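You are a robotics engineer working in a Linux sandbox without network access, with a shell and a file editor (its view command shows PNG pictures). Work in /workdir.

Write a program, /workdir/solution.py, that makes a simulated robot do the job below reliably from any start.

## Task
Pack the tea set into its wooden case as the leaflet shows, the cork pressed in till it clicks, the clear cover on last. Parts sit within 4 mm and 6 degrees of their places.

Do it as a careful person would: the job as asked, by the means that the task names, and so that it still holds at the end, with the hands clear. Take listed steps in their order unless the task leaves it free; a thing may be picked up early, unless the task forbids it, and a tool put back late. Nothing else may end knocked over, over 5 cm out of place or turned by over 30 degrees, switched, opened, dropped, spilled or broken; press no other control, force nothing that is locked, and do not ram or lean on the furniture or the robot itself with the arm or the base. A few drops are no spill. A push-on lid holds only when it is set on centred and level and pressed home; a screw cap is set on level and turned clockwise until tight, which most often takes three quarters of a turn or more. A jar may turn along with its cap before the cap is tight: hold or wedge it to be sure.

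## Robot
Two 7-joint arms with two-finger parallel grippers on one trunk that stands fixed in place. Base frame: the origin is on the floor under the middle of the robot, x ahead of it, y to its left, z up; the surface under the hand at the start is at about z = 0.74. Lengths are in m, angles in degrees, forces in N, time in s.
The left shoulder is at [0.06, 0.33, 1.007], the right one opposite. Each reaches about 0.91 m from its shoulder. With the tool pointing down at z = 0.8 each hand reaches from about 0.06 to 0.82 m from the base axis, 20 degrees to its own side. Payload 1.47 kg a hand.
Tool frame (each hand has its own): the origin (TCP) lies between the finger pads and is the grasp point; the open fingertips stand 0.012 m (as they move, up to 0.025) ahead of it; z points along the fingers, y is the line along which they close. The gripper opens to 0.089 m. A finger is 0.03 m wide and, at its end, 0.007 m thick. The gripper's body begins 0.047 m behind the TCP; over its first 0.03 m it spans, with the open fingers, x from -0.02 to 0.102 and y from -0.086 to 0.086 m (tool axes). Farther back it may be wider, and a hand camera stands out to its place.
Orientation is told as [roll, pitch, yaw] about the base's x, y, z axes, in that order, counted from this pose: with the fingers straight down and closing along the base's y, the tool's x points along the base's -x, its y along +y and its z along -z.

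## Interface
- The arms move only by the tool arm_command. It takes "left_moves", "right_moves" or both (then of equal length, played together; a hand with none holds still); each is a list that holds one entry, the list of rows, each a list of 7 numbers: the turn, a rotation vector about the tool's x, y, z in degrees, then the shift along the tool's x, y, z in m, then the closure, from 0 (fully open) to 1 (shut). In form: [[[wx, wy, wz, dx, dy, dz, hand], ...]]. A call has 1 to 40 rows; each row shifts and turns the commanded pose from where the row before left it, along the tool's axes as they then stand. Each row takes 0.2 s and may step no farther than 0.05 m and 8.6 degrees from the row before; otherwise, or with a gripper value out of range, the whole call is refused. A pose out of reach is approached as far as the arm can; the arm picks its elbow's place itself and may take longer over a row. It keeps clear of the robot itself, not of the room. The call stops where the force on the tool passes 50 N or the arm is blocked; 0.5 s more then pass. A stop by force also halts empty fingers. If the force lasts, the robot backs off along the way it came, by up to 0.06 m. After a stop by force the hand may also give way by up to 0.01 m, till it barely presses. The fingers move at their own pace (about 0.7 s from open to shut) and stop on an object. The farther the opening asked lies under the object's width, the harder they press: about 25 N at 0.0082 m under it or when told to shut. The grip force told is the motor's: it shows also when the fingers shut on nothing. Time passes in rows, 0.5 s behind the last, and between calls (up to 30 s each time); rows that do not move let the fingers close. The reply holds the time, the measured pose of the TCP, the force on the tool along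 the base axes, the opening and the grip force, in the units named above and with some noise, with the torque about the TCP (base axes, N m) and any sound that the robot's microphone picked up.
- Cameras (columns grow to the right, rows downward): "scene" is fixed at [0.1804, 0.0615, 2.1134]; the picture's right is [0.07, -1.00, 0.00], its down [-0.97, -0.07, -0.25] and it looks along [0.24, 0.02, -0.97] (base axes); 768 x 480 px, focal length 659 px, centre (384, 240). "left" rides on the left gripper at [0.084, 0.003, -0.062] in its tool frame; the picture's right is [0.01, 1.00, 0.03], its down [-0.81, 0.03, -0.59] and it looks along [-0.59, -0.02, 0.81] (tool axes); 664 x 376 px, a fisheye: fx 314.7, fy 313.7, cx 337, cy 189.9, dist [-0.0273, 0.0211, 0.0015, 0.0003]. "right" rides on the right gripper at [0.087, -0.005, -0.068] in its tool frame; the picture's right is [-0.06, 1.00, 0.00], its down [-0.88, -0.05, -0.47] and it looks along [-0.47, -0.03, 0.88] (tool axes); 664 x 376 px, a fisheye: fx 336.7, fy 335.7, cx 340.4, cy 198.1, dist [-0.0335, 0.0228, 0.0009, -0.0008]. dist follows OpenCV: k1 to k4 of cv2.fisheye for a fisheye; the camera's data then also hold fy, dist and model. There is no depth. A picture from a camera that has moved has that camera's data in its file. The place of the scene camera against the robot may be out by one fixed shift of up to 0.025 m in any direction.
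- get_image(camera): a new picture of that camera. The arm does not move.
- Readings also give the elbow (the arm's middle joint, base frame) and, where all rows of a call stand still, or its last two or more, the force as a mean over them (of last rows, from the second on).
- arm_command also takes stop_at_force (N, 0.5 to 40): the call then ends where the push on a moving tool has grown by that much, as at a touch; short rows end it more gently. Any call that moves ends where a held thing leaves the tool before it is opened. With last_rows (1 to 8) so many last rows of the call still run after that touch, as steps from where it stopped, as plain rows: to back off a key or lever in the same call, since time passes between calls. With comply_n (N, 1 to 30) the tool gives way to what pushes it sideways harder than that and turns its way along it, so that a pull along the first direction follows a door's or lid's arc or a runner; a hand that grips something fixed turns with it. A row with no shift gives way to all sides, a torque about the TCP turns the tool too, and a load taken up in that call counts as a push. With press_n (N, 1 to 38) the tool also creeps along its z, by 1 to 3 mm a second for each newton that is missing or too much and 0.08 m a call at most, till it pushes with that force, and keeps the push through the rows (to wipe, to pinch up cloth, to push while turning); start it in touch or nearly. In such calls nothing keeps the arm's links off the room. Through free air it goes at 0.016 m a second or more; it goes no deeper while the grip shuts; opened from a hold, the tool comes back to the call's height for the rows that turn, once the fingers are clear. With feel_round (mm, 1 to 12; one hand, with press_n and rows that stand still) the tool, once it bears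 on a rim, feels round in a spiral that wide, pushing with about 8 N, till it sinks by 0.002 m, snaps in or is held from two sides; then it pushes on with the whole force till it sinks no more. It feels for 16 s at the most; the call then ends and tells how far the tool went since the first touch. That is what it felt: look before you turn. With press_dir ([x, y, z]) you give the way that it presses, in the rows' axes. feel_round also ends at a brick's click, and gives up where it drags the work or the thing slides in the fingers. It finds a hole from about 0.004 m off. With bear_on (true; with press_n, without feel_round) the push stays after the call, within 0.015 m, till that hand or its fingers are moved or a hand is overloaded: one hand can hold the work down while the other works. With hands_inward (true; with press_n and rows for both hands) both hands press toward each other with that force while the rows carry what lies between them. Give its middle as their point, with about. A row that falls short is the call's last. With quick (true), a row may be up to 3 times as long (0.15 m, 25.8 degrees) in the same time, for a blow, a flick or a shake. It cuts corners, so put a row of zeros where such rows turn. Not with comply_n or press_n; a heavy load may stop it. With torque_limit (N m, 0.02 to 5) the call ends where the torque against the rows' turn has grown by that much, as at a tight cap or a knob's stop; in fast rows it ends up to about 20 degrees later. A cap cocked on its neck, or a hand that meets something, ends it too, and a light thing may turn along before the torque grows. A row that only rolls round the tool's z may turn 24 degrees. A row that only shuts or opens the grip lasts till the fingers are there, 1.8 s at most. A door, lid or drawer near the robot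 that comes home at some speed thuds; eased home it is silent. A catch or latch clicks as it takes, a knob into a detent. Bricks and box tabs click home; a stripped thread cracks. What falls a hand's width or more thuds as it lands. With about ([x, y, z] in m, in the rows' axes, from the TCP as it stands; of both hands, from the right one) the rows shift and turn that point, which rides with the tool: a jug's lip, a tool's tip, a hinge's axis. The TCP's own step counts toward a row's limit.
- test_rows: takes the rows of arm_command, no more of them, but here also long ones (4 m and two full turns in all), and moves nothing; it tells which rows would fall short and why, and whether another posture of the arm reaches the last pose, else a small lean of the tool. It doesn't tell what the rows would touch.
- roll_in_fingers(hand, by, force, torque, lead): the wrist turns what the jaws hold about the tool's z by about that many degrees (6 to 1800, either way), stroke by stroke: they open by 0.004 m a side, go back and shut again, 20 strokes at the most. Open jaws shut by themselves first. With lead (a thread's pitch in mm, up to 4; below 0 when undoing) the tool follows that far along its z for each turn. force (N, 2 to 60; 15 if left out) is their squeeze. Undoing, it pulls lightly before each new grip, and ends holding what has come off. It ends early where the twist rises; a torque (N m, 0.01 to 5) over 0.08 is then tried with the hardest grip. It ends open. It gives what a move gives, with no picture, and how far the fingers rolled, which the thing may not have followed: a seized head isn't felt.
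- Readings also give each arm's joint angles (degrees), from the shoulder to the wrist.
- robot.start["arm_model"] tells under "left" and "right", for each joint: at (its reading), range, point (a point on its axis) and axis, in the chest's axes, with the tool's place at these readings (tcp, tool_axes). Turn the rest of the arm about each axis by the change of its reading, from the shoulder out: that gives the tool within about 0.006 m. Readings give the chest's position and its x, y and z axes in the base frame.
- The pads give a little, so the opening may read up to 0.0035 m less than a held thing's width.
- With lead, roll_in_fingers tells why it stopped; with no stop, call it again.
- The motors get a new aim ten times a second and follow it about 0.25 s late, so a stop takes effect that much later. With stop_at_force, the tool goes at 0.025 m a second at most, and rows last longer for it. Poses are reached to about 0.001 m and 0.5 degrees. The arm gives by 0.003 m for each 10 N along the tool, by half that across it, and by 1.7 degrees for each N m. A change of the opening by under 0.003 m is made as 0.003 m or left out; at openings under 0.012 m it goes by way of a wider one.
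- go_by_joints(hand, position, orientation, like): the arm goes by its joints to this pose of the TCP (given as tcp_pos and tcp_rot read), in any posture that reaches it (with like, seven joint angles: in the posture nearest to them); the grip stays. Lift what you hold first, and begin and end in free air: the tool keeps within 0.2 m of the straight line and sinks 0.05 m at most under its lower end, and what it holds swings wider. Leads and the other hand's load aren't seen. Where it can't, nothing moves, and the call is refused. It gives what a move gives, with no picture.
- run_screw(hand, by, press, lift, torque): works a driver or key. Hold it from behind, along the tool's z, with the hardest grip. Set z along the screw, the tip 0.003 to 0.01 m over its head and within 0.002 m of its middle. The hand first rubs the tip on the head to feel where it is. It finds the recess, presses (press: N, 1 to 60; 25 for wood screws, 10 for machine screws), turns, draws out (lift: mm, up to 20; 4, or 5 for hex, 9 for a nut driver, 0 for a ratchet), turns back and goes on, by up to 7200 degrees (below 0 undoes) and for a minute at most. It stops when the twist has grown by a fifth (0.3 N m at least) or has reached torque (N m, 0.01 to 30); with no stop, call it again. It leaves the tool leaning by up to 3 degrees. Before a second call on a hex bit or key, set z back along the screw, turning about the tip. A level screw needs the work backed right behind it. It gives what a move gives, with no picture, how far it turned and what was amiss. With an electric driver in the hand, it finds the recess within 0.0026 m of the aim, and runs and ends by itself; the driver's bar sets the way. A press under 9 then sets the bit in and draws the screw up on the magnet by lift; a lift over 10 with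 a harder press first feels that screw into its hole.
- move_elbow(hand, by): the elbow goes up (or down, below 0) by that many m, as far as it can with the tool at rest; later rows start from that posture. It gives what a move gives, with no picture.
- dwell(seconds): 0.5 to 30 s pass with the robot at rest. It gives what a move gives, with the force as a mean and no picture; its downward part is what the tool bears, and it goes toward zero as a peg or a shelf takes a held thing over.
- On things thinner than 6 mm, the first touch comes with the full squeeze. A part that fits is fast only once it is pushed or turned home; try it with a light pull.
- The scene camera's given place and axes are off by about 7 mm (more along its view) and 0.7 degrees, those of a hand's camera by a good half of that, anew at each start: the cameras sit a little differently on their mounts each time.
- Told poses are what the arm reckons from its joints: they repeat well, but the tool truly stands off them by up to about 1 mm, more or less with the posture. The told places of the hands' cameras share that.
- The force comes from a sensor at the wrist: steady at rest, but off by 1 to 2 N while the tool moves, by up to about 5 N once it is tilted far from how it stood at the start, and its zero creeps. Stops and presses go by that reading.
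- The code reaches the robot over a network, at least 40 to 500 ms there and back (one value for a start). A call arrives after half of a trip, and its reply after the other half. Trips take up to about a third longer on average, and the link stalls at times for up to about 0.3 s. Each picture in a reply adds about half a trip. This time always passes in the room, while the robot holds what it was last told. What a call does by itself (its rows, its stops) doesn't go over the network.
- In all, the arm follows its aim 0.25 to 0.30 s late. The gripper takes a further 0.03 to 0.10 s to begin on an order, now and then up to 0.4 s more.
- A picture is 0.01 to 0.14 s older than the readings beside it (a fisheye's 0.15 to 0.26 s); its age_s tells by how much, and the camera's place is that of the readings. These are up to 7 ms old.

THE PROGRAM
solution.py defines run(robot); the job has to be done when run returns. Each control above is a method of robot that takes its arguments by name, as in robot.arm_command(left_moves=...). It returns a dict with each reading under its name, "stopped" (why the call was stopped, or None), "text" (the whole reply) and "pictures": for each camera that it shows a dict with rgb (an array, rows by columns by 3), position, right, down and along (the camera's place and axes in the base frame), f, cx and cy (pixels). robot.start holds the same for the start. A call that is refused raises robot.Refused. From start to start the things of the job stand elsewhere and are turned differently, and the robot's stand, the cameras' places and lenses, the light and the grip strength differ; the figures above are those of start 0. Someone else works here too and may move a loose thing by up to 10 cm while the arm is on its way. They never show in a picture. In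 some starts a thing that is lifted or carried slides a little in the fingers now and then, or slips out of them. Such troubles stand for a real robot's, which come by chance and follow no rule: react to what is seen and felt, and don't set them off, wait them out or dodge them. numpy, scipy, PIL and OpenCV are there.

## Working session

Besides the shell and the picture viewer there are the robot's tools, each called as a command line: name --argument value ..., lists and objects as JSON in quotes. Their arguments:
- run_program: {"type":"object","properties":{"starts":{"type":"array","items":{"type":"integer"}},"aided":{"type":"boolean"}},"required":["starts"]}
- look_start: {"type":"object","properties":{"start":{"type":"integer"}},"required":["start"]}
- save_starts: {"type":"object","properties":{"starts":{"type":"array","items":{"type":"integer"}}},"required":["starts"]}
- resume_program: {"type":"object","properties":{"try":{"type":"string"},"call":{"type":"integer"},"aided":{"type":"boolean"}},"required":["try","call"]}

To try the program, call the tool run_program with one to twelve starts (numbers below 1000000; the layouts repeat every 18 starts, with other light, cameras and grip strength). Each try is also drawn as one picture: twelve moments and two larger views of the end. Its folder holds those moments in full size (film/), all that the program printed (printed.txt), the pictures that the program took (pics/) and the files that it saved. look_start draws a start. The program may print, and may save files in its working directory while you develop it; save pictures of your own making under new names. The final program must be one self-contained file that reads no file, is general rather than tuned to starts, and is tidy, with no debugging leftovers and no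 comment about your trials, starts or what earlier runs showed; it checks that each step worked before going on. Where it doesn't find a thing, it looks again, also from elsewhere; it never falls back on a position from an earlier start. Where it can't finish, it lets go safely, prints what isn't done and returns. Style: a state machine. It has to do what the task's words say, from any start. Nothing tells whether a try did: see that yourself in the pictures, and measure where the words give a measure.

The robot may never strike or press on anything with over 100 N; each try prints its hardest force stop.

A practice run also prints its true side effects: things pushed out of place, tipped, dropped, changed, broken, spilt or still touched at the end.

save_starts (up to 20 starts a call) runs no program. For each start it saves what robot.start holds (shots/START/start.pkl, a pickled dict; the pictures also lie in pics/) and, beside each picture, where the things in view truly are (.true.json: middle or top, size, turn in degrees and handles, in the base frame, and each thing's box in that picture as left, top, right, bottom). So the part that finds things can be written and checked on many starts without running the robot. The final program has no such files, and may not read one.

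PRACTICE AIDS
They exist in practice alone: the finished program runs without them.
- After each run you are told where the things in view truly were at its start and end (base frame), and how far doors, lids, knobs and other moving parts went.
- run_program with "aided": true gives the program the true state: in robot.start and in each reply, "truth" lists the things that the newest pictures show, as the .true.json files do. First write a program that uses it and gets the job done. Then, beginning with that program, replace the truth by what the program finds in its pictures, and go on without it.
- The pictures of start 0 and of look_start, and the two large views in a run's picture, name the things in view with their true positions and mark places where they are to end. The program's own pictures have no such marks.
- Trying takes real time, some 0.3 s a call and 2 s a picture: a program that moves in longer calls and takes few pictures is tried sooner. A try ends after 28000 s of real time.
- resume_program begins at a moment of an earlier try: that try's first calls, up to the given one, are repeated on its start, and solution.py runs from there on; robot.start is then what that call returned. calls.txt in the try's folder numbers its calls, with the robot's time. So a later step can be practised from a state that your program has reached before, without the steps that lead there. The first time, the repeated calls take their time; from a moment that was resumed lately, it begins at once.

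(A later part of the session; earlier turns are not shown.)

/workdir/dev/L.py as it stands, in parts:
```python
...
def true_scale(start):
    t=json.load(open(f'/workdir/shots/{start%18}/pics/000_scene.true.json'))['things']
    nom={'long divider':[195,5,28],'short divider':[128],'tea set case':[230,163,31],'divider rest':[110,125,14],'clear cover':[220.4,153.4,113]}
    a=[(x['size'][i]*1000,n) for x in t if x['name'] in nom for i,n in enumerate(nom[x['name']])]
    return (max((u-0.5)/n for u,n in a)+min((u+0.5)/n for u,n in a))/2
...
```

run_program --starts '[76,77,78,79,80,81,82,83,84,85]'

```text
start 76: the program ran to its end; ended at 633 s after 342 calls; force stops 0; side effects: none; picture: runs/031_start76/film.png
truly, at the start (base frame, m): long divider middle [0.408, 0.534, 0.766], turned -62.0 degrees; short divider middle [0.345, 0.496, 0.766], turned 119.0 degrees; short divider middle [0.385, 0.518, 0.766], turned 119.0 degrees; small blue cup middle [0.573, 0.09, 0.767], turned 82.0 degrees; small blue cup middle [0.408, 0.086, 0.767], turned 124.0 degrees; small blue cup middle [0.266, 0.64, 0.767], turned 55.0 degrees; white brewing mug middle [0.495, 0.041, 0.77], turned -60.0 degrees; steel infuser middle [0.263, 0.459, 0.766], turned 142.0 degrees; white mug lid middle [0.321, 0.012, 0.762], turned -35.0 degrees; small red caddy middle [0.347, 0.179, 0.772], turned 27.0 degrees; tea frog middle [0.313, 0.347, 0.774], turned -109.0 degrees; clear cover middle [0.634, -0.128, 0.804], turned 11.0 degrees; cork stopper middle [0.612, 0.334, 0.757], turned 60.0 degrees; tea set case middle [0.473, 0.282, 0.762], turned -74.0 degrees; divider rest middle [0.385, 0.518, 0.753], turned -61.0 degrees; leaflet middle [0.799, 0.258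, 0.878], turned -81.0 degrees
truly, at the end (base frame, m): long divider middle [0.475, 0.284, 0.77], turned -74.0 degrees; short divider middle [0.485, 0.251, 0.77], turned 16.0 degrees; short divider middle [0.466, 0.317, 0.77], turned 16.0 degrees; small blue cup middle [0.421, 0.34, 0.777], turned 93.0 degrees; small blue cup middle [0.46, 0.207, 0.777], turned 140.0 degrees; small blue cup middle [0.441, 0.274, 0.777], turned -4.0 degrees; white brewing mug middle [0.489, 0.359, 0.779], turned -33.0 degrees; steel infuser middle [0.489, 0.36, 0.792], turned 113.0 degrees; white mug lid middle [0.489, 0.36, 0.822], turned 27.0 degrees; small red caddy middle [0.528, 0.226, 0.781], turned 45.0 degrees; tea frog middle [0.507, 0.293, 0.783], turned -74.0 degrees; clear cover middle [0.476, 0.283, 0.814], turned 106.0 degrees; cork stopper middle [0.528, 0.226, 0.81], turned 47.0 degrees; divider rest middle [0.385, 0.518, 0.753], turned -61.0 degrees; green mailer left front ear middle [0.435, -0.484, 0.747], turned to -0.0 degrees (shut 90.0, open 0.0); green mailer front wall middle [0.453, -0.589, 0.747], turned to 0.0 degrees (shut 90.0, open 0.0)
truly, parts that move: green mailer left front ear turns from 90 (shut) to 0 (open) degrees: -0 at the start, -0 to -0 on the way, -0 at the end; green mailer front wall turns from 90 (shut) to 0 (open) degrees: 0 at the start, 0 to 0 on the way, 0 at the end; green mailer left wall top turns from 90 (shut) to 0 (open) degrees: -0 at the start, -0 to -0 on the way, -0 at the end; green mailer left inner wall turns from 90 (shut) to 0 (open) degrees: -0 at the start, -0 to -0 on the way, -0 at the end
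Setback in carry: the part slipped out of the fingers.
The tea set is packed.

start 77: the program ran to its end; ended at 684 s after 333 calls; force stops 0; side effects: none; picture: runs/031_start77/film.png
truly, at the start (base frame, m): long divider middle [0.663, 0.336, 0.761], turned -113.0 degrees; short divider middle [0.586, 0.353, 0.761], turned 62.0 degrees; short divider middle [0.617, 0.353, 0.761], turned 68.0 degrees; small blue cup middle [0.774, 0.302, 0.762], turned 46.0 degrees; small blue cup middle [0.37, -0.031, 0.762], turned -17.0 degrees; small blue cup middle [0.447, 0.482, 0.762], turned 154.0 degrees; white brewing mug middle [0.47, -0.12, 0.764], turned -4.0 degrees; steel infuser middle [0.477, 0.368, 0.761], turned 88.0 degrees; white mug lid middle [0.322, -0.175, 0.756], turned -155.0 degrees; small red caddy middle [0.709, 0.098, 0.766], turned -169.0 degrees; tea frog middle [0.353, 0.095, 0.769], turned 173.0 degrees; clear cover middle [0.584, -0.327, 0.8], turned -60.0 degrees; cork stopper middle [0.433, 0.228, 0.751], turned -32.0 degrees; tea set case middle [0.563, 0.075, 0.756], turned -72.0 degrees; divider rest middle [0.617, 0.353, 0.747], turned -112.0 degrees; leaflet middle [0.851, 0.027, 0.872], turned -98.0 degrees
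truly, at the end (base frame, m): long divider middle [0.561, 0.074, 0.764], turned -72.0 degrees; short divider middle [0.572, 0.039, 0.764], turned 18.0 degrees; short divider middle [0.55, 0.107, 0.764], turned 18.0 degrees; small blue cup middle [0.504, 0.13, 0.772], turned 4.0 degrees; small blue cup middle [0.549, -0.006, 0.772], turned -28.0 degrees; small blue cup middle [0.526, 0.063, 0.772], turned 98.0 degrees; white brewing mug middle [0.573, 0.152, 0.774], turned 29.0 degrees; steel infuser middle [0.573, 0.152, 0.788], turned 61.0 degrees; white mug lid middle [0.573, 0.153, 0.819], turned -106.0 degrees; small red caddy middle [0.617, 0.017, 0.776], turned 179.0 degrees; tea frog middle [0.594, 0.084, 0.778], turned -71.0 degrees; clear cover middle [0.562, 0.072, 0.81], turned -72.0 degrees; cork stopper middle [0.617, 0.017, 0.806], turned -44.0 degrees; green mailer left inner wall middle [0.374, -0.544, 0.741], turned to -0.0 degrees (shut 90.0, open 0.0); green mailer left wall top middle [0.369, -0.58, 0.741], turned to -0.0 degrees (shut 90.0, open 0.0); green mailer left front ear middle [0.28, -0.619, 0.741], turned to -0.0 degrees (shut 90.0, open 0.0)
truly, parts that move: green mailer left inner wall turns from 90 (shut) to 0 (open) degrees: -0 at the start, -0 to -0 on the way, -0 at the end; green mailer left wall top turns from 90 (shut) to 0 (open) degrees: -0 at the start, -0 to -0 on the way, -0 at the end; green mailer left front ear turns from 90 (shut) to 0 (open) degrees: -0 at the start, -0 to -0 on the way, -0 at the end
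The tea set is packed.

start 78: the program ran to its end; ended at 757 s after 346 calls; force stops 0; side effects: none; picture: runs/031_start78/film.png
truly, at the start (base frame, m): long divider middle [0.746, 0.252, 0.758], turned -86.0 degrees; short divider middle [0.677, 0.273, 0.758], turned 92.0 degrees; short divider middle [0.724, 0.274, 0.758], turned 93.0 degrees; small blue cup middle [0.409, -0.243, 0.758], turned 113.0 degrees; small blue cup middle [0.394, 0.17, 0.758], turned 17.0 degrees; small blue cup middle [0.56, 0.269, 0.758], turned 21.0 degrees; white brewing mug middle [0.703, 0.112, 0.761], turned -95.0 degrees; steel infuser middle [0.453, 0.289, 0.758], turned -36.0 degrees; white mug lid middle [0.358, -0.038, 0.753], turned 95.0 degrees; small red caddy middle [0.494, 0.399, 0.763], turned -30.0 degrees; tea frog middle [0.371, 0.089, 0.765], turned -166.0 degrees; clear cover middle [0.566, -0.225, 0.795], turned 75.0 degrees; cork stopper middle [0.462, -0.156, 0.748], turned 87.0 degrees; tea set case middle [0.557, 0.035, 0.753], turned -102.0 degrees
truly, at the end (base frame, m): long divider middle [0.558, 0.036, 0.761], turned 79.0 degrees; short divider middle [0.55, 0.002, 0.761], turned -12.0 degrees; short divider middle [0.564, 0.07, 0.761], turned -11.0 degrees; small blue cup middle [0.511, -0.025, 0.768], turned 131.0 degrees; small blue cup middle [0.524, 0.043, 0.768], turned 6.0 degrees; small blue cup middle [0.538, 0.112, 0.768], turned 9.0 degrees; white brewing mug middle [0.605, 0.097, 0.77], turned -106.0 degrees; steel infuser middle [0.605, 0.097, 0.783], turned -47.0 degrees; white mug lid middle [0.605, 0.098, 0.813], turned 128.0 degrees; small red caddy middle [0.578, -0.039, 0.772], turned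 -85.0 degrees; tea frog middle [0.591, 0.029, 0.774], turned -102.0 degrees; clear cover middle [0.559, 0.037, 0.805], turned 79.0 degrees; cork stopper middle [0.578, -0.039, 0.801], turned 75.0 degrees; green mailer left inner wall middle [0.339, -0.579, 0.738], turned to -0.0 degrees (shut 90.0, open 0.0); green mailer left wall top middle [0.332, -0.614, 0.738], turned to -0.0 degrees (shut 90.0, open 0.0); green mailer left outer wall middle [0.324, -0.65, 0.738], turned to -0.0 degrees (shut 90.0, open 0.0)
truly, parts that move: green mailer left inner wall turns from 90 (shut) to 0 (open) degrees: -0 at the start, -0 to -0 on the way, -0 at the end; green mailer left wall top turns from 90 (shut) to 0 (open) degrees: -0 at the start, -0 to -0 on the way, -0 at the end; green mailer left outer wall turns from 90 (shut) to 0 (open) degrees: -0 at the start, -0 to -0 on the way, -0 at the end
Setback in locate: the caddy is not where it was.
The tea set is packed.

start 79: the program ran to its end; ended at 599 s after 328 calls; force stops 0; side effects: none; picture: runs/031_start79/film.png
truly, at the start (base frame, m): long divider middle [0.44, 0.641, 0.764], turned -65.0 degrees; short divider middle [0.356, 0.601, 0.764], turned 115.0 degrees; short divider middle [0.398, 0.621, 0.764], turned 115.0 degrees; small blue cup middle [0.639, 0.428, 0.765], turned -69.0 degrees; small blue cup middle [0.337, 0.419, 0.765], turned -57.0 degrees; small blue cup middle [0.505, 0.014, 0.765], turned -118.0 degrees; white brewing mug middle [0.533, -0.088, 0.767], turned -135.0 degrees; steel infuser middle [0.433, -0.085, 0.764], turned 82.0 degrees; white mug lid middle [0.282, 0.613, 0.759], turned -141.0 degrees; small red caddy middle [0.465, 0.14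, 0.769], turned -117.0 degrees; tea frog middle [0.371, 0.276, 0.771], turned -87.0 degrees; clear cover middle [0.643, 0.104, 0.801], turned -74.0 degrees; cork stopper middle [0.364, 0.116, 0.754], turned 29.0 degrees; divider rest middle [0.398, 0.621, 0.75], turned -65.0 degrees; tea set case middle [0.51, 0.341, 0.759], turned -72.0 degrees
truly, at the end (base frame, m): long divider middle [0.511, 0.342, 0.767], turned -72.0 degrees; short divider middle [0.522, 0.31, 0.767], turned 18.0 degrees; short divider middle [0.501, 0.375, 0.767], turned 18.0 degrees; small blue cup middle [0.457, 0.397, 0.774], turned -66.0 degrees; small blue cup middle [0.478, 0.332, 0.774], turned -70.0 degrees; small blue cup middle [0.5, 0.267, 0.774], turned -85.0 degrees; white brewing mug middle [0.522, 0.417, 0.776], turned -88.0 degrees; steel infuser middle [0.522, 0.418, 0.789], turned 145.0 degrees; white mug lid middle [0.522, 0.419, 0.819], turned 177.0 degrees; small red caddy middle [0.565, 0.288, 0.778], turned -99.0 degrees; tea frog middle [0.544, 0.354, 0.78], turned -72.0 degrees; clear cover middle [0.512, 0.342, 0.81], turned -72.0 degrees; cork stopper middle [0.565, 0.288, 0.807], turned 61.0 degrees; divider rest middle [0.398, 0.621, 0.75], turned -65.0 degrees; tea set case middle [0.511, 0.342, 0.759], turned -72.0 degrees; green mailer left front ear middle [0.542, -0.468, 0.745], turned to -0.0 degrees (shut 90.0, open 0.0)
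truly, parts that move: green mailer left front ear turns from 90 (shut) to 0 (open) degrees: -0 at the start, -0 to -0 on the way, -0 at the end; green mailer left inner wall turns from 90 (shut) to 0 (open) degrees: -0 at the start, -0 to -0 on the way, -0 at the end; green mailer left wall top turns from 90 (shut) to 0 (open) degrees: -0 at the start, -0 to -0 on the way, -0 at the end
The tea set is packed.

start 80: the program ran to its end; ended at 855 s after 380 calls; force stops 0; side effects: none; picture: runs/031_start80/film.png
truly, at the start (base frame, m): long divider middle [0.516, 0.618, 0.767], turned -77.0 degrees; short divider middle [0.429, 0.598, 0.767], turned 103.0 degrees; short divider middle [0.472, 0.608, 0.767], turned 103.0 degrees; small blue cup middle [0.339, 0.63, 0.768], turned 79.0 degrees; small blue cup middle [0.35, 0.542, 0.768], turned -65.0 degrees; small blue cup middle [0.295, 0.468, 0.768], turned 96.0 degrees; white brewing mug middle [0.362, 0.106, 0.77], turned 74.0 degrees; steel infuser middle [0.288, 0.733, 0.767], turned 84.0 degrees; white mug lid middle [0.445, -0.044, 0.762], turned 26.0 degrees; small red caddy middle [0.4, 0.033, 0.772], turned -49.0 degrees; tea frog middle [0.659, 0.243, 0.774], turned 46.0 degrees; clear cover middle [0.537, 0.137, 0.803], turned -70.0 degrees; cork stopper middle [0.328, 0.317, 0.758], turned 44.0 degrees; tea brick middle [0.647, -0.196, 0.755], turned 27.0 degrees; green mailer left inner wall middle [0.529, -0.263, 0.749], turned to -0.0 degrees (shut 90.0, open 0.0); divider rest middle [0.472, 0.608, 0.754], turned -77.0 degrees
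truly, at the end (base frame, m): long divider middle [0.458, 0.385, 0.77], turned -73.0 degrees; short divider middle [0.468, 0.354, 0.77], turned 17.0 degrees; short divider middle [0.448, 0.417, 0.77], turned 17.0 degrees; small blue cup middle [0.406, 0.438, 0.777], turned 51.0 degrees; small blue cup middle [0.446, 0.312, 0.777], turned -108.0 degrees; small blue cup middle [0.425, 0.375, 0.777], turned 67.0 degrees; white brewing mug middle [0.47, 0.458, 0.779], turned 121.0 degrees; steel infuser middle [0.471, 0.458, 0.791], turned 40.0 degrees; white mug lid middle [0.471, 0.458, 0.82], turned 88.0 degrees; small red caddy middle [0.508, 0.332, 0.781], turned -2.0 degrees; tea frog middle [0.489, 0.395, 0.783], turned -74.0 degrees; clear cover middle [0.458, 0.385, 0.812], turned -73.0 degrees; cork stopper middle [0.508, 0.332, 0.808], turned 46.0 degrees; tea set case middle [0.458, 0.385, 0.762], turned -73.0 degrees; green mailer front wall middle [0.495, -0.472, 0.749], turned to 0.0 degrees (shut 90.0, open 0.0); green mailer left front ear middle [0.47, -0.368, 0.749], turned to -0.0 degrees (shut 90.0, open 0.0)
truly, parts that move: green mailer left inner wall turns from 90 (shut) to 0 (open) degrees: -0 at the start, -0 to -0 on the way, -0 at the end; green mailer front wall turns from 90 (shut) to 0 (open) degrees: 0 at the start, 0 to 0 on the way, 0 at the end; green mailer left front ear turns from 90 (shut) to 0 (open) degrees: -0 at the start, -0 to -0 on the way, -0 at the end; green mailer right front ear turns from 90 (shut) to 0 (open) degrees: -0 at the start, -0 to -0 on the way, -0 at the end; green mailer left wall top turns from 90 (shut) to 0 (open) degrees: -0 at the start, -0 to -0 on the way, -0 at the end; green mailer left outer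 wall turns from 90 (shut) to 0 (open) degrees: -0 at the start, -0 to -0 on the way, -0 at the end
The tea set is packed.

start 81: the program ran to its end; ended at 673 s after 357 calls; force stops 0; side effects: none; picture: runs/031_start81/film.png
truly, at the start (base frame, m): long divider middle [0.661, 0.37, 0.767], turned -106.0 degrees; short divider middle [0.576, 0.393, 0.767], turned -106.0 degrees; short divider middle [0.618, 0.381, 0.767], turned -106.0 degrees; small blue cup middle [0.371, 0.228, 0.767], turned 96.0 degrees; small blue cup middle [0.393, -0.089, 0.767], turned -69.0 degrees; small blue cup middle [0.379, 0.107, 0.767], turned 62.0 degrees; white brewing mug middle [0.345, -0.266, 0.77], turned -166.0 degrees; steel infuser middle [0.419, 0.478, 0.767], turned 125.0 degrees; white mug lid middle [0.385, 0.013, 0.762], turned -157.0 degrees; small red caddy middle [0.686, 0.029, 0.771], turned -116.0 degrees; tea frog middle [0.518, 0.429, 0.774], turned 130.0 degrees; clear cover middle [0.545, -0.177, 0.802], turned 152.0 degrees; cork stopper middle [0.386, 0.367, 0.758], turned -21.0 degrees; divider rest middle [0.618, 0.381, 0.754], turned -106.0 degrees; tea set case middle [0.536, 0.126, 0.762], turned -104.0 degrees
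truly, at the end (base frame, m): long divider middle [0.538, 0.125, 0.77], turned -104.0 degrees; short divider middle [0.53, 0.093, 0.77], turned 166.0 degrees; short divider middle [0.547, 0.156, 0.77], turned 165.0 degrees; small blue cup middle [0.507, 0.133, 0.776], turned 96.0 degrees; small blue cup middle [0.524, 0.197, 0.776], turned -24.0 degrees; small blue cup middle [0.49, 0.07, 0.776], turned 62.0 degrees; white brewing mug middle [0.585, 0.18, 0.778], turned -122.0 degrees; steel infuser middle [0.586, 0.179, 0.791], turned 80.0 degrees; white mug lid middle [0.585, 0.179, 0.819], turned -126.0 degrees; small red caddy middle [0.552, 0.053, 0.78], turned -115.0 degrees; tea frog middle [0.57, 0.117, 0.782], turned -103.0 degrees; clear cover middle [0.539, 0.125, 0.811], turned -104.0 degrees; cork stopper middle [0.552, 0.053, 0.808], turned -50.0 degrees; green mailer left inner wall middle [0.355, -0.5, 0.749], turned to -0.0 degrees (shut 90.0, open 0.0); green mailer left wall top middle [0.349, -0.536, 0.749], turned to -0.0 degrees (shut 90.0, open 0.0); green mailer left outer wall middle [0.343, -0.572, 0.749], turned to -0.0 degrees (shut 90.0, open 0.0)
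truly, parts that move: green mailer left inner wall turns from 90 (shut) to 0 (open) degrees: -0 at the start, -0 to -0 on the way, -0 at the end; green mailer left wall top turns from 90 (shut) to 0 (open) degrees: -0 at the start, -0 to -0 on the way, -0 at the end; green mailer left outer wall turns from 90 (shut) to 0 (open) degrees: -0 at the start, -0 to -0 on the way, -0 at the end; green mailer left front ear turns from 90 (shut) to 0 (open) degrees: -0 at the start, -0 to -0 on the way, -0 at the end
The tea set is packed.

start 82: the program ran to its end; ended at 709 s after 334 calls; force stops 0; side effects: none; picture: runs/031_start82/film.png
truly, at the start (base frame, m): long divider middle [0.735, 0.355, 0.769], turned -73.0 degrees; short divider middle [0.642, 0.327, 0.769], turned -73.0 degrees; short divider middle [0.688, 0.341, 0.769], turned 107.0 degrees; small blue cup middle [0.329, -0.233, 0.77], turned -35.0 degrees; small blue cup middle [0.502, 0.318, 0.77], turned 68.0 degrees; small blue cup middle [0.553, 0.488, 0.77], turned 174.0 degrees; white brewing mug middle [0.458, 0.382, 0.772], turned 128.0 degrees; steel infuser middle [0.706, -0.01, 0.769], turned 160.0 degrees; white mug lid middle [0.45, 0.25, 0.764], turned -109.0 degrees; small red caddy middle [0.38, 0.025, 0.775], turned 130.0 degrees; tea frog middle [0.407, 0.121, 0.777], turned -56.0 degrees; clear cover middle [0.538, -0.238, 0.809], turned 83.0 degrees; cork stopper middle [0.386, -0.115, 0.759], turned -155.0 degrees; tea set case middle [0.562, 0.097, 0.764], turned -107.0 degrees; divider rest middle [0.688, 0.341, 0.755], turned -73.0 degrees
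truly, at the end (base frame, m): long divider middle [0.563, 0.098, 0.772], turned -107.0 degrees; short divider middle [0.552, 0.063, 0.772], turned 163.0 degrees; short divider middle [0.573, 0.132, 0.772], turned -17.0 degrees; small blue cup middle [0.549, 0.177, 0.78], turned 9.0 degrees; small blue cup middle [0.527, 0.108, 0.78], turned 52.0 degrees; small blue cup middle [0.506, 0.039, 0.78], turned 127.0 degrees; white brewing mug middle [0.618, 0.156, 0.782], turned 96.0 degrees; steel infuser middle [0.618, 0.156, 0.796], turned -141.0 degrees; white mug lid middle [0.617, 0.157, 0.827], turned -110.0 degrees; small red caddy middle [0.576, 0.018, 0.784], turned 144.0 degrees; tea frog middle [0.596, 0.088, 0.787], turned -107.0 degrees; clear cover middle [0.562, 0.099, 0.818], turned 73.0 degrees; cork stopper middle [0.576, 0.018, 0.815], turned -157.0 degrees; green mailer left inner wall middle [0.348, -0.513, 0.749], turned to -0.0 degrees (shut 90.0, open 0.0); green mailer left wall top middle [0.34, -0.548, 0.749], turned to -0.0 degrees (shut 90.0, open 0.0); green mailer left outer wall middle [0.332, -0.584, 0.749], turned to -0.0 degrees (shut 90.0, open 0.0)
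truly, parts that move: green mailer left inner wall turns from 90 (shut) to 0 (open) degrees: -0 at the start, -0 to -0 on the way, -0 at the end; green mailer left wall top turns from 90 (shut) to 0 (open) degrees: -0 at the start, -0 to -0 on the way, -0 at the end; green mailer left outer wall turns from 90 (shut) to 0 (open) degrees: -0 at the start, -0 to -0 on the way, -0 at the end; green mailer left front ear turns from 90 (shut) to 0 (open) degrees: -0 at the start, -0 to -0 on the way, -0 at the end; green mailer left back ear turns from 90 (shut) to 0 (open) degrees: 0 at the start, 0 to 0 on the way, 0 at the end
The tea set is packed.

start 83: the program ran to its end; ended at 622 s after 326 calls; force stops 0; side effects: none; picture: runs/031_start83/film.png
truly, at the start (base frame, m): long divider middle [0.514, 0.51, 0.765], turned -94.0 degrees; short divider middle [0.449, 0.515, 0.765], turned -100.0 degrees; short divider middle [0.492, 0.508, 0.765], turned 80.0 degrees; small blue cup middle [0.352, 0.385, 0.766], turned 168.0 degrees; small blue cup middle [0.329, 0.539, 0.766], turned 174.0 degrees; small blue cup middle [0.322, -0.035, 0.766], turned -44.0 degrees; white brewing mug middle [0.307, 0.111, 0.768], turned -161.0 degrees; steel infuser middle [0.305, 0.208, 0.765], turned 117.0 degrees; white mug lid middle [0.323, -0.124, 0.761], turned -77.0 degrees; small red caddy middle [0.293, 0.348, 0.77], turned 71.0 degrees; tea frog middle [0.238, 0.612, 0.772], turned -1.0 degrees; clear cover middle [0.539, -0.026, 0.801], turned 80.0 degrees; cork stopper middle [0.399, -0.117, 0.757], turned 109.0 degrees; divider rest middle [0.492, 0.508, 0.753], turned -100.0 degrees; tea set case middle [0.475, 0.236, 0.761],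 turned -74.0 degrees
truly, at the end (base frame, m): long divider middle [0.476, 0.235, 0.768], turned -75.0 degrees; short divider middle [0.484, 0.203, 0.768], turned -165.0 degrees; short divider middle [0.467, 0.266, 0.768], turned 15.0 degrees; small blue cup middle [0.445, 0.227, 0.775], turned 138.0 degrees; small blue cup middle [0.461, 0.163, 0.775], turned 115.0 degrees; small blue cup middle [0.426, 0.289, 0.775], turned 2.0 degrees; white brewing mug middle [0.49, 0.306, 0.777], turned -115.0 degrees; steel infuser middle [0.49, 0.307, 0.79], turned 147.0 degrees; white mug lid middle [0.49, 0.306, 0.818], turned -17.0 degrees; small red caddy middle [0.526, 0.181, 0.779], turned 43.0 degrees; tea frog middle [0.507, 0.243, 0.781], turned -75.0 degrees; clear cover middle [0.477, 0.234, 0.81], turned 106.0 degrees; cork stopper middle [0.526, 0.181, 0.807], turned 139.0 degrees; green mailer left front ear middle [0.416, -0.511, 0.747], turned to -0.0 degrees (shut 90.0, open 0.0); divider rest middle [0.492, 0.508, 0.753], turned -100.0 degrees; green mailer left wall top middle [0.491, -0.448, 0.747], turned to -0.0 degrees (shut 90.0, open 0.0)
truly, parts that move: green mailer left front ear turns from 90 (shut) to 0 (open) degrees: -0 at the start, -0 to -0 on the way, -0 at the end; green mailer left wall top turns from 90 (shut) to 0 (open) degrees: -0 at the start, -0 to -0 on the way, -0 at the end; green mailer left inner wall turns from 90 (shut) to 0 (open) degrees: -0 at the start, -0 to -0 on the way, -0 at the end
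The tea set is packed.

start 84: the program ran to its end; ended at 674 s after 334 calls; force stops 0; side effects: none; picture: runs/031_start84/film.png
truly, at the start (base frame, m): long divider middle [0.742, 0.477, 0.766], turned -89.0 degrees; short divider middle [0.642, 0.479, 0.767], turned 90.0 degrees; short divider middle [0.685, 0.479, 0.767], turned 90.0 degrees; small blue cup middle [0.416, 0.231, 0.767], turned -131.0 degrees; small blue cup middle [0.511, 0.01, 0.767], turned 68.0 degrees; small blue cup middle [0.441, 0.051, 0.767], turned 98.0 degrees; white brewing mug middle [0.73, 0.244, 0.769], turned -71.0 degrees; steel infuser middle [0.507, 0.491, 0.767], turned 10.0 degrees; white mug lid middle [0.421, -0.084, 0.762], turned 133.0 degrees; small red caddy middle [0.519, -0.123, 0.771], turned -70.0 degrees; tea frog middle [0.439, 0.549, 0.773], turned 152.0 degrees; clear cover middle [0.676, -0.04, 0.802], turned -99.0 degrees; cork stopper middle [0.435, 0.412, 0.758], turned -48.0 degrees; tea set case middle [0.586, 0.223, 0.762], turned -76.0 degrees; divider rest middle [0.685, 0.479, 0.754], turned -90.0 degrees
truly, at the end (base frame, m): long divider middle [0.586, 0.22, 0.769], turned -76.0 degrees; short divider middle [0.594, 0.188, 0.769], turned 14.0 degrees; short divider middle [0.579, 0.25, 0.769], turned 14.0 degrees; small blue cup middle [0.555, 0.212, 0.776], turned -133.0 degrees; small blue cup middle [0.54, 0.275, 0.776], turned 96.0 degrees; small blue cup middle [0.569, 0.149, 0.776], turned 112.0 degrees; white brewing mug middle [0.602, 0.29, 0.778], turned -72.0 degrees; steel infuser middle [0.603, 0.29, 0.79], turned -21.0 degrees; white mug lid middle [0.602, 0.29, 0.818], turned 177.0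 degrees; small red caddy middle [0.633, 0.165, 0.78], turned -42.0 degrees; tea frog middle [0.617, 0.227, 0.782], turned -76.0 degrees; clear cover middle [0.586, 0.218, 0.81], turned -76.0 degrees; cork stopper middle [0.633, 0.165, 0.807], turned -80.0 degrees; green mailer left front ear middle [0.494, -0.516, 0.749], turned to -0.0 degrees (shut 90.0, open 0.0); green mailer front wall middle [0.504, -0.623, 0.749], turned to 0.0 degrees (shut 90.0, open 0.0); green mailer left wall top middle [0.571, -0.456, 0.749], turned to -0.0 degrees (shut 90.0, open 0.0)
truly, parts that move: green mailer left front ear turns from 90 (shut) to 0 (open) degrees: -0 at the start, -0 to -0 on the way, -0 at the end; green mailer front wall turns from 90 (shut) to 0 (open) degrees: 0 at the start, 0 to 0 on the way, 0 at the end; green mailer left wall top turns from 90 (shut) to 0 (open) degrees: -0 at the start, -0 to -0 on the way, -0 at the end; green mailer left inner wall turns from 90 (shut) to 0 (open) degrees: -0 at the start, -0 to -0 on the way, -0 at the end
The tea set is packed.

start 85: the program ran to its end; ended at 598 s after 326 calls; force stops 0; side effects: none; picture: runs/031_start85/film.png
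truly, at the start (base frame, m): long divider middle [0.663, 0.427, 0.756], turned -96.0 degrees; short divider middle [0.593, 0.437, 0.756], turned 85.0 degrees; short divider middle [0.617, 0.447, 0.756], turned 83.0 degrees; small blue cup middle [0.486, 0.585, 0.757], turned 20.0 degrees; small blue cup middle [0.331, 0.026, 0.757], turned -6.0 degrees; small blue cup middle [0.353, 0.27, 0.757], turned 150.0 degrees; white brewing mug middle [0.328, 0.605, 0.759], turned 163.0 degrees; steel infuser middle [0.315, -0.077, 0.756], turned -120.0 degrees; white mug lid middle [0.36, 0.454, 0.751], turned -171.0 degrees; small red caddy middle [0.333, 0.208, 0.761], turned -113.0 degrees; tea frog middle [0.436, 0.385, 0.763], turned 33.0 degrees; clear cover middle [0.475, -0.062, 0.791], turned -8.0 degrees; cork stopper middle [0.621, 0.199, 0.747], turned 79.0 degrees; tea set case middle [0.487, 0.225, 0.752], turned -117.0 degrees; leaflet middle [0.818, 0.121, 0.869], turned -98.0 degrees; divider rest middle [0.637, 0.433, 0.743], turned -95.0 degrees
truly, at the end (base frame, m): long divider middle [0.49, 0.223, 0.759], turned -117.0 degrees; short divider middle [0.475, 0.195, 0.759], turned -27.0 degrees; short divider middle [0.505, 0.252, 0.759], turned 153.0 degrees; small blue cup middle [0.432, 0.18, 0.765], turned -38.0 degrees; small blue cup middle [0.49, 0.297, 0.765], turned 101.0 degrees; small blue cup middle [0.461, 0.239, 0.765], turned 153.0 degrees; white brewing mug middle [0.549, 0.267, 0.767], turned 106.0 degrees; steel infuser middle [0.549, 0.267, 0.78], turned -57.0 degrees; white mug lid middle [0.548, 0.267, 0.808], turned 163.0 degrees; small red caddy middle [0.489, 0.152, 0.769], turned -109.0 degrees; tea frog middle [0.519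, 0.209, 0.771], turned -117.0 degrees; clear cover middle [0.491, 0.224, 0.8], turned 63.0 degrees; cork stopper middle [0.489, 0.152, 0.797], turned 67.0 degrees; green mailer left front ear middle [0.268, -0.489, 0.738], turned to -0.0 degrees (shut 90.0, open 0.0); green mailer left outer wall middle [0.352, -0.481, 0.738], turned to -0.0 degrees (shut 90.0, open 0.0); green mailer left wall top middle [0.355, -0.445, 0.738], turned to -0.0 degrees (shut 90.0, open 0.0)
truly, parts that move: green mailer left outer wall turns from 90 (shut) to 0 (open) degrees: -0 at the start, -0 to -0 on the way, -0 at the end; green mailer left wall top turns from 90 (shut) to 0 (open) degrees: -0 at the start, -0 to -0 on the way, -0 at the end; green mailer left inner wall turns from 90 (shut) to 0 (open) degrees: -0 at the start, -0 to -0 on the way, -0 at the end; green mailer left front ear turns from 90 (shut) to 0 (open) degrees: -0 at the start, -0 to -0 on the way, -0 at the end; green mailer left lid wing turns from 90 (shut) to 0 (open) degrees: 0 at the start, 0 to 0 on the way, 0 at the end; green mailer left back ear turns from 90 (shut) to 0 (open) degrees: 0 at the start, 0 to 0 on the way, 0 at the end
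The tea set is packed.
```

```bash
cd /workdir; cmp solution.py dev/sol_031.py && echo same; ls runs | tail -12; ls runs/031_start76; cat runs/031_start76/printed.txt | tail -40; sed -n 1,80p dev/L.py
```

```text
same
030_start52
030_start53
031_start76
031_start77
031_start78
031_start79
031_start80
031_start81
031_start82
031_start83
031_start84
031_start85
calls.txt
film
film.png
pics
printed.txt
solution.py
Setback in carry: the part slipped out of the fingers.
The tea set is packed.
"""offline loader: from L import *  gives the solution's names and Run(dir)"""
import glob,pickle,json,os,sys,time
for _f in sorted(glob.glob('/workdir/src/*.py')): exec(compile(open(_f).read(),_f,'exec'))
np.set_printoptions(suppress=True,precision=3,linewidth=220)
NAMES={'long divider':LONG,'short divider':SHORT,'small blue cup':CUP,'white brewing mug':MUG,'steel infuser':INFUSER,'white mug lid':LID,'small red caddy':CADDY,'tea frog':FROG,'clear cover':COVER,'cork stopper':CORK,'tea set case':CASE}
def true_scale(start):
    t=json.load(open(f'/workdir/shots/{start%18}/pics/000_scene.true.json'))['things']
    nom={'long divider':[195,5,28],'short divider':[128],'tea set case':[230,163,31],'divider rest':[110,125,14],'clear cover':[220.4,153.4,113]}
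    a=[(x['size'][i]*1000,n) for x in t if x['name'] in nom for i,n in enumerate(nom[x['name']])]
    return (max((u-0.5)/n for u,n in a)+min((u+0.5)/n for u,n in a))/2
class Run:
    def __init__(s,d):
        s.dir=d=d if d.startswith('/') else '/workdir/runs/'+d; s.n=int(d.split('start')[-1].split('_')[0]); s.mm=true_scale(s.n)*MM
        s.start,s.log=pickle.load(open(d+'/log.pkl','rb')); s.start['pictures']=s.start['pics']
        for c,p in s.start['pics'].items(): p['rgb']=cv2.imread(f'{d}/pics/000_{c}.png')[:,:,::-1].copy()
        s.hands={h:Hand(s,h) for h in ('left','right')}
        fs=sorted([f for f in glob.glob(d+'/pics/*.png') if '/000_' not in f],key=lambda f:int(os.path.basename(f).split('_')[0]))
        s.shots=[];last=s.start;tag='';k=0;s.truth=list(s.start.get('truth') or [])
        for e in s.log:
            if e['call']=='note': tag=e['text']
            elif e['call']=='get_image':
                c=e['kw']['camera'];s.shots.append(dict(tag=tag,cam=c,file=fs[k] if k<len(fs) else None,pic=e['pics'][c],w=last.get(c+'_grip_width'),truth=e.get('truth'),stack=e['stack'],n=e['n'],last=last));k+=1
                for a in e.get('truth') or []:
                    if tag=='survey' and not any(a['name']==b['name'] and length(np.array(a['centre'])-b['centre'])<0.005 for b in s.truth): s.truth.append(a)
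            elif 't' in e: last=e
    def view(s,sh):
        if isinstance(sh,int): sh=[x for x in s.shots if x['n']==sh][0]
        v=View(s.hands[sh['cam']],dict(sh['pic'],rgb=cv2.imread(sh['file'])[:,:,::-1].copy()),sh['w']);v.shot=sh;return v
    def views(s,tag): return [s.view(x) for x in s.shots if x['tag'].startswith(tag)]
    def things(s,truth=None):
        return [Thing(NAMES[a['name']],pose((*a['centre'][:2],a['foot_top_z'][0]),a['yaw']),s.mm) for a in truth or s.truth if a['name'] in NAMES]
COL=sorted(glob.glob('/workdir/runs/00[78]_start*'),key=lambda d:int(d.split('start')[-1]))
def show(view,things=(),z=2,g=0.7,crop=None,blockers=True):
    im=cv2.resize((255*(view.rgb[:,:,::-1]/255.)**g).astype(np.uint8),None,fx=z,fy=z,interpolation=cv2.INTER_CUBIC)
    for t in things:
        for o in t.kind.outlines:
            _,px,n=Sighting(view,o,lambda x:inverse(view.camera)@scaled(t.pose,t.mm),[s for u in things if u is not t and blockers and u.kind is not COVER for s in u.solids()]).expected(0)
            for u in (px+.5)*z-.5: cv2.circle(im,(int(u[0]*16),int(u[1]*16)),12,(0,255,255),-1,cv2.LINE_AA,4)
    if crop is not None:
        c=(view.project(things[0].points([[0,0,things[0].kind.height/2]]))[0]+.5)*z
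        im=cv2.getRectSubPix(im,crop,(float(c[0]),float(c[1])))
    return im[::-1,::-1].copy()
def sheet(ims,cols,out='/workdir/my/a.png',scale=1):
    from mont import mont
    mont(out,ims,cols,scale,rot=False)
def label(im,t): cv2.putText(im,str(t),(4,16),0,0.5,(255,255,255),2);cv2.putText(im,str(t),(4,16),0,0.5,(0,0,255),1);return im
def calibrated(d):
    """Run with mounts and white from a cached truth-started calibration"""
    r=Run(d);f=r.dir+'/cal.pkl'
    if not os.path.exists(f):
        V=r.views('survey')+r.views('case')
        B={h:blended([v for v in V if v.hand is h]) for h in r.hands.values()}
        for h in B: calibrate_on_fingers(h,B[h])
        case=[t for t in r.things() if t.kind is CASE][0]
        calibrate_on_case(case,V,B)
        pickle.dump(({k:(h.mount,h.white) for k,h in r.hands.items()},case.pose,case.mm),open(f,'wb'))
    m,p,mm=pickle.load(open(f,'rb'))
    for k,h in r.hands.items(): h.mount,h.white=m[k]
    r.case=Thing(CASE,p,mm)
    V=r.views('survey');learn_colour('table',r.case.points(lathe((150,0),(175,0),(200,0))),V);learn_colour('brown',r.case.points(lathe((20,FLOOR),(40,FLOOR))),V)
    return r
KINDS={k.name:k for k in list(globals().values()) if isinstance(k,Kind)}
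KINDS['gripper']=gripper(np.eye(4),0.03).kind
def played(d):
    """a Packer run: calibrated as in the run"""
    r=Run(sorted(glob.glob('/workdir/runs/'+d+'*'))[0])
    for e in r.log:
        if 'hands' in e:
            for k,h in r.hands.items(): h.mount,h.white,h.palette=e['hands'][k]
    return r
def world(r,n):
    """things as believed at the first note after call n, and the part"""
    k=0
    for e in r.log:
        k=e.get('n',k)
        if k>=n and 'world' in e:
            T=[Thing(KINDS[a],p,mm) for a,p,mm in e['world']];return T,(T[e['part']] if e['part'] is not None else None)
```

View /workdir/runs/031_start76/film.png

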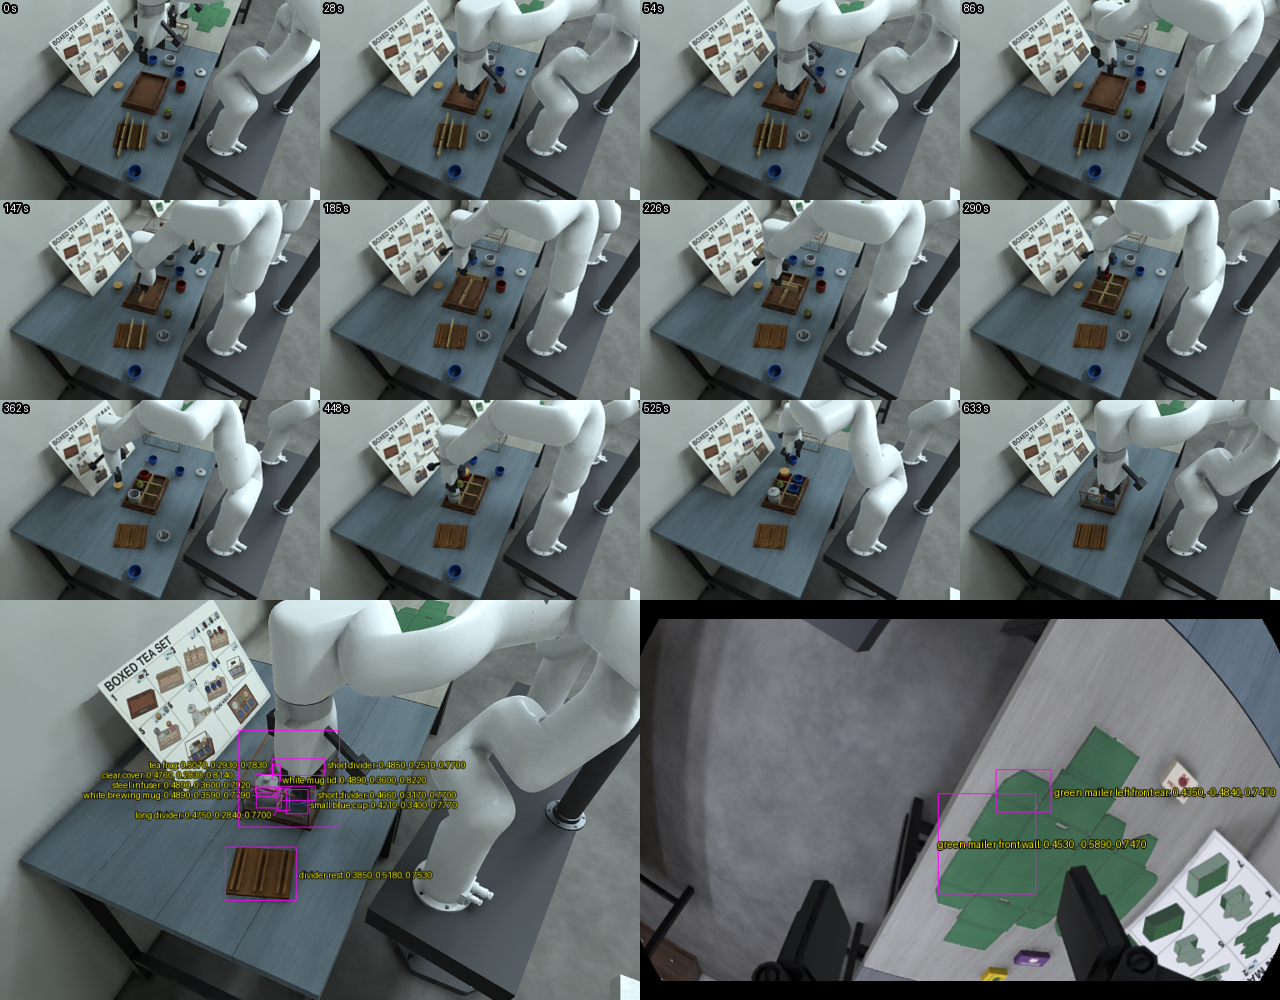

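```bash
cd /workdir/dev; cat > chk031.py <<'E'
from L import *
D={76:((475,284,-74),[(528,226),(507,293),(489,359)],(489,360),(476,283),[(421,340),(460,207),(441,274)]),
77:((561,74,-72),[(617,17),(594,84),(573,152)],(573,153),(562,72),[(504,130),(549,-6),(526,63)]),
78:((558,36,-101),[(578,-39),(591,29),(605,97)],(605,98),(559,37),[(511,-25),(524,43),(538,112)]),
79:((511,342,-72),[(565,288),(544,354),(522,417)],(522,419),(512,342),[(457,397),(478,332),(500,267)]),
80:((458,385,-73),[(508,332),(489,395),(470,458)],(471,458),(458,385),[(406,438),(446,312),(425,375)]),
81:((538,125,-104),[(552,53),(570,117),(585,180)],(585,179),(539,125),[(507,133),(524,197),(490,70)]),
82:((563,98,-107),[(576,18),(596,88),(618,156)],(617,157),(562,99),[(549,177),(527,108),(506,39)]),
83:((476,235,-75),[(526,181),(507,243),(490,306)],(490,306),(477,234),[(445,227),(461,163),(426,289)]),
84:((586,220,-76),[(633,165),(617,227),(602,290)],(602,290),(586,218),[(555,212),(540,275),(569,149)]),
85:((490,223,-117),[(489,152),(519,209),(549,267)],(548,267),(491,224),[(432,180),(490,297),(461,239)])}
for s,(l,back,lid,cov,cups) in D.items():
    k=true_scale(s);a=np.radians(l[2]);R=np.array([[np.cos(a),np.sin(a)],[-np.sin(a),np.cos(a)]])
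    c=np.array(cov,float)
    seats=np.array([(x,y) for x in(-67,0,67) for y in (-33.5,33.5)])*k
    e=[np.linalg.norm(seats-R@(np.array(p)-c),axis=1).min() for p in back+[lid]+cups]
    print(s,round(k,3),np.round(e,1),'long-cover',round(np.linalg.norm(c-l[:2]),1))
E
python3 chk031.py; tail -8 ../runs/031_start76/calls.txt | cut -c1-260; grep -n "def " ../solution.py | tail -50
```

```text
76 1.035 [0.5 2.4 1.2 1.4 2.5 1.8 1.7] long-cover 1.4
77 1.071 [2.5 2.3 1.2 1.9 1.9 1.7 2.8] long-cover 2.2
78 1.038 [2.2 2.5 2.1 1.5 0.7 1.1 0.2] long-cover 1.4
79 1.028 [1.3 1.6 1.8 1.7 1.  1.4 1.2] long-cover 1.0
80 0.986 [1.  0.7 0.3 0.8 1.2 0.3 1.5] long-cover 0.0
81 0.97 [3.  0.6 1.3 1.8 0.5 1.3 1.7] long-cover 1.0
82 1.082 [1.2 0.8 1.7 1.1 2.  1.6 1.3] long-cover 1.4
83 0.973 [1.6 1.6 1.7 1.7 1.5 1.4 2.7] long-cover 1.4
84 0.961 [1.7 1.2 1.8 1.8 1.8 2.5 1.8] long-cover 2.0
85 0.965 [1.5 0.9 0.2 1.1 1.4 1.7 1.3] long-cover 1.4
335 619.5 s arm_command
336 621.5 s arm_command
337 624.0 s arm_command
338 625.8 s arm_command
339 627.0 s arm_command
340 628.9 s arm_command
341 629.0 s get_image
342 632.9 s arm_command
1421:    def __init__(self, robot):
1435:    def run(self):
1450:    def others(self):
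1454:    def packed(self):
1458:    def seating(self):
1462:    def missing(self):
1469:    def use(self, hand):
1477:    def look_from(self, x, y, pitch):
1486:    def look_at(self, position):
1489:    def move_over(self, goal):
1503:    def seat_of(self, step):
1506:    def riders(self, step):
1511:    def misfit(self, step):
1517:    def place(self, spot):
1525:    def plan(self, part, spot, limit=np.inf):
1531:    def free_spots(self):
1540:        def free(spot):
1548:    def goal(self):
1552:    def put_pose(self, height=0.0):
1556:    def above_place(self):
1559:    def move_case(self, place):
1565:    def follow_case(self, view):
1572:    def side_view(self):
1577:    def sight(self):
1605:    def survey(self):
1621:    def calibrate(self):
1641:    def take_stock(self):
1658:    def choose(self):
1680:    def choose_stopover(self):
1690:    def choose_handover(self):
1707:    def approach(self):
1713:    def locate(self):
1732:    def search(self):
1743:    def search_fallen(self):
1764:    def search_case(self):
1778:    def pick(self):
1802:    def offer(self):
1814:    def carry(self):
1825:    def aim(self):
1840:    def back_off(self):
1847:    def hook_in(self):
1857:        def reach(along, near_aside, height, far_aside, far_rise, pace):
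1872:    def lower(self):
1883:    def release(self):
1890:    def check(self):
1911:    def press(self):
1926:    def review(self):
1948:    def recover(self):
1972:    def finish(self):
1982:def run(robot):
```

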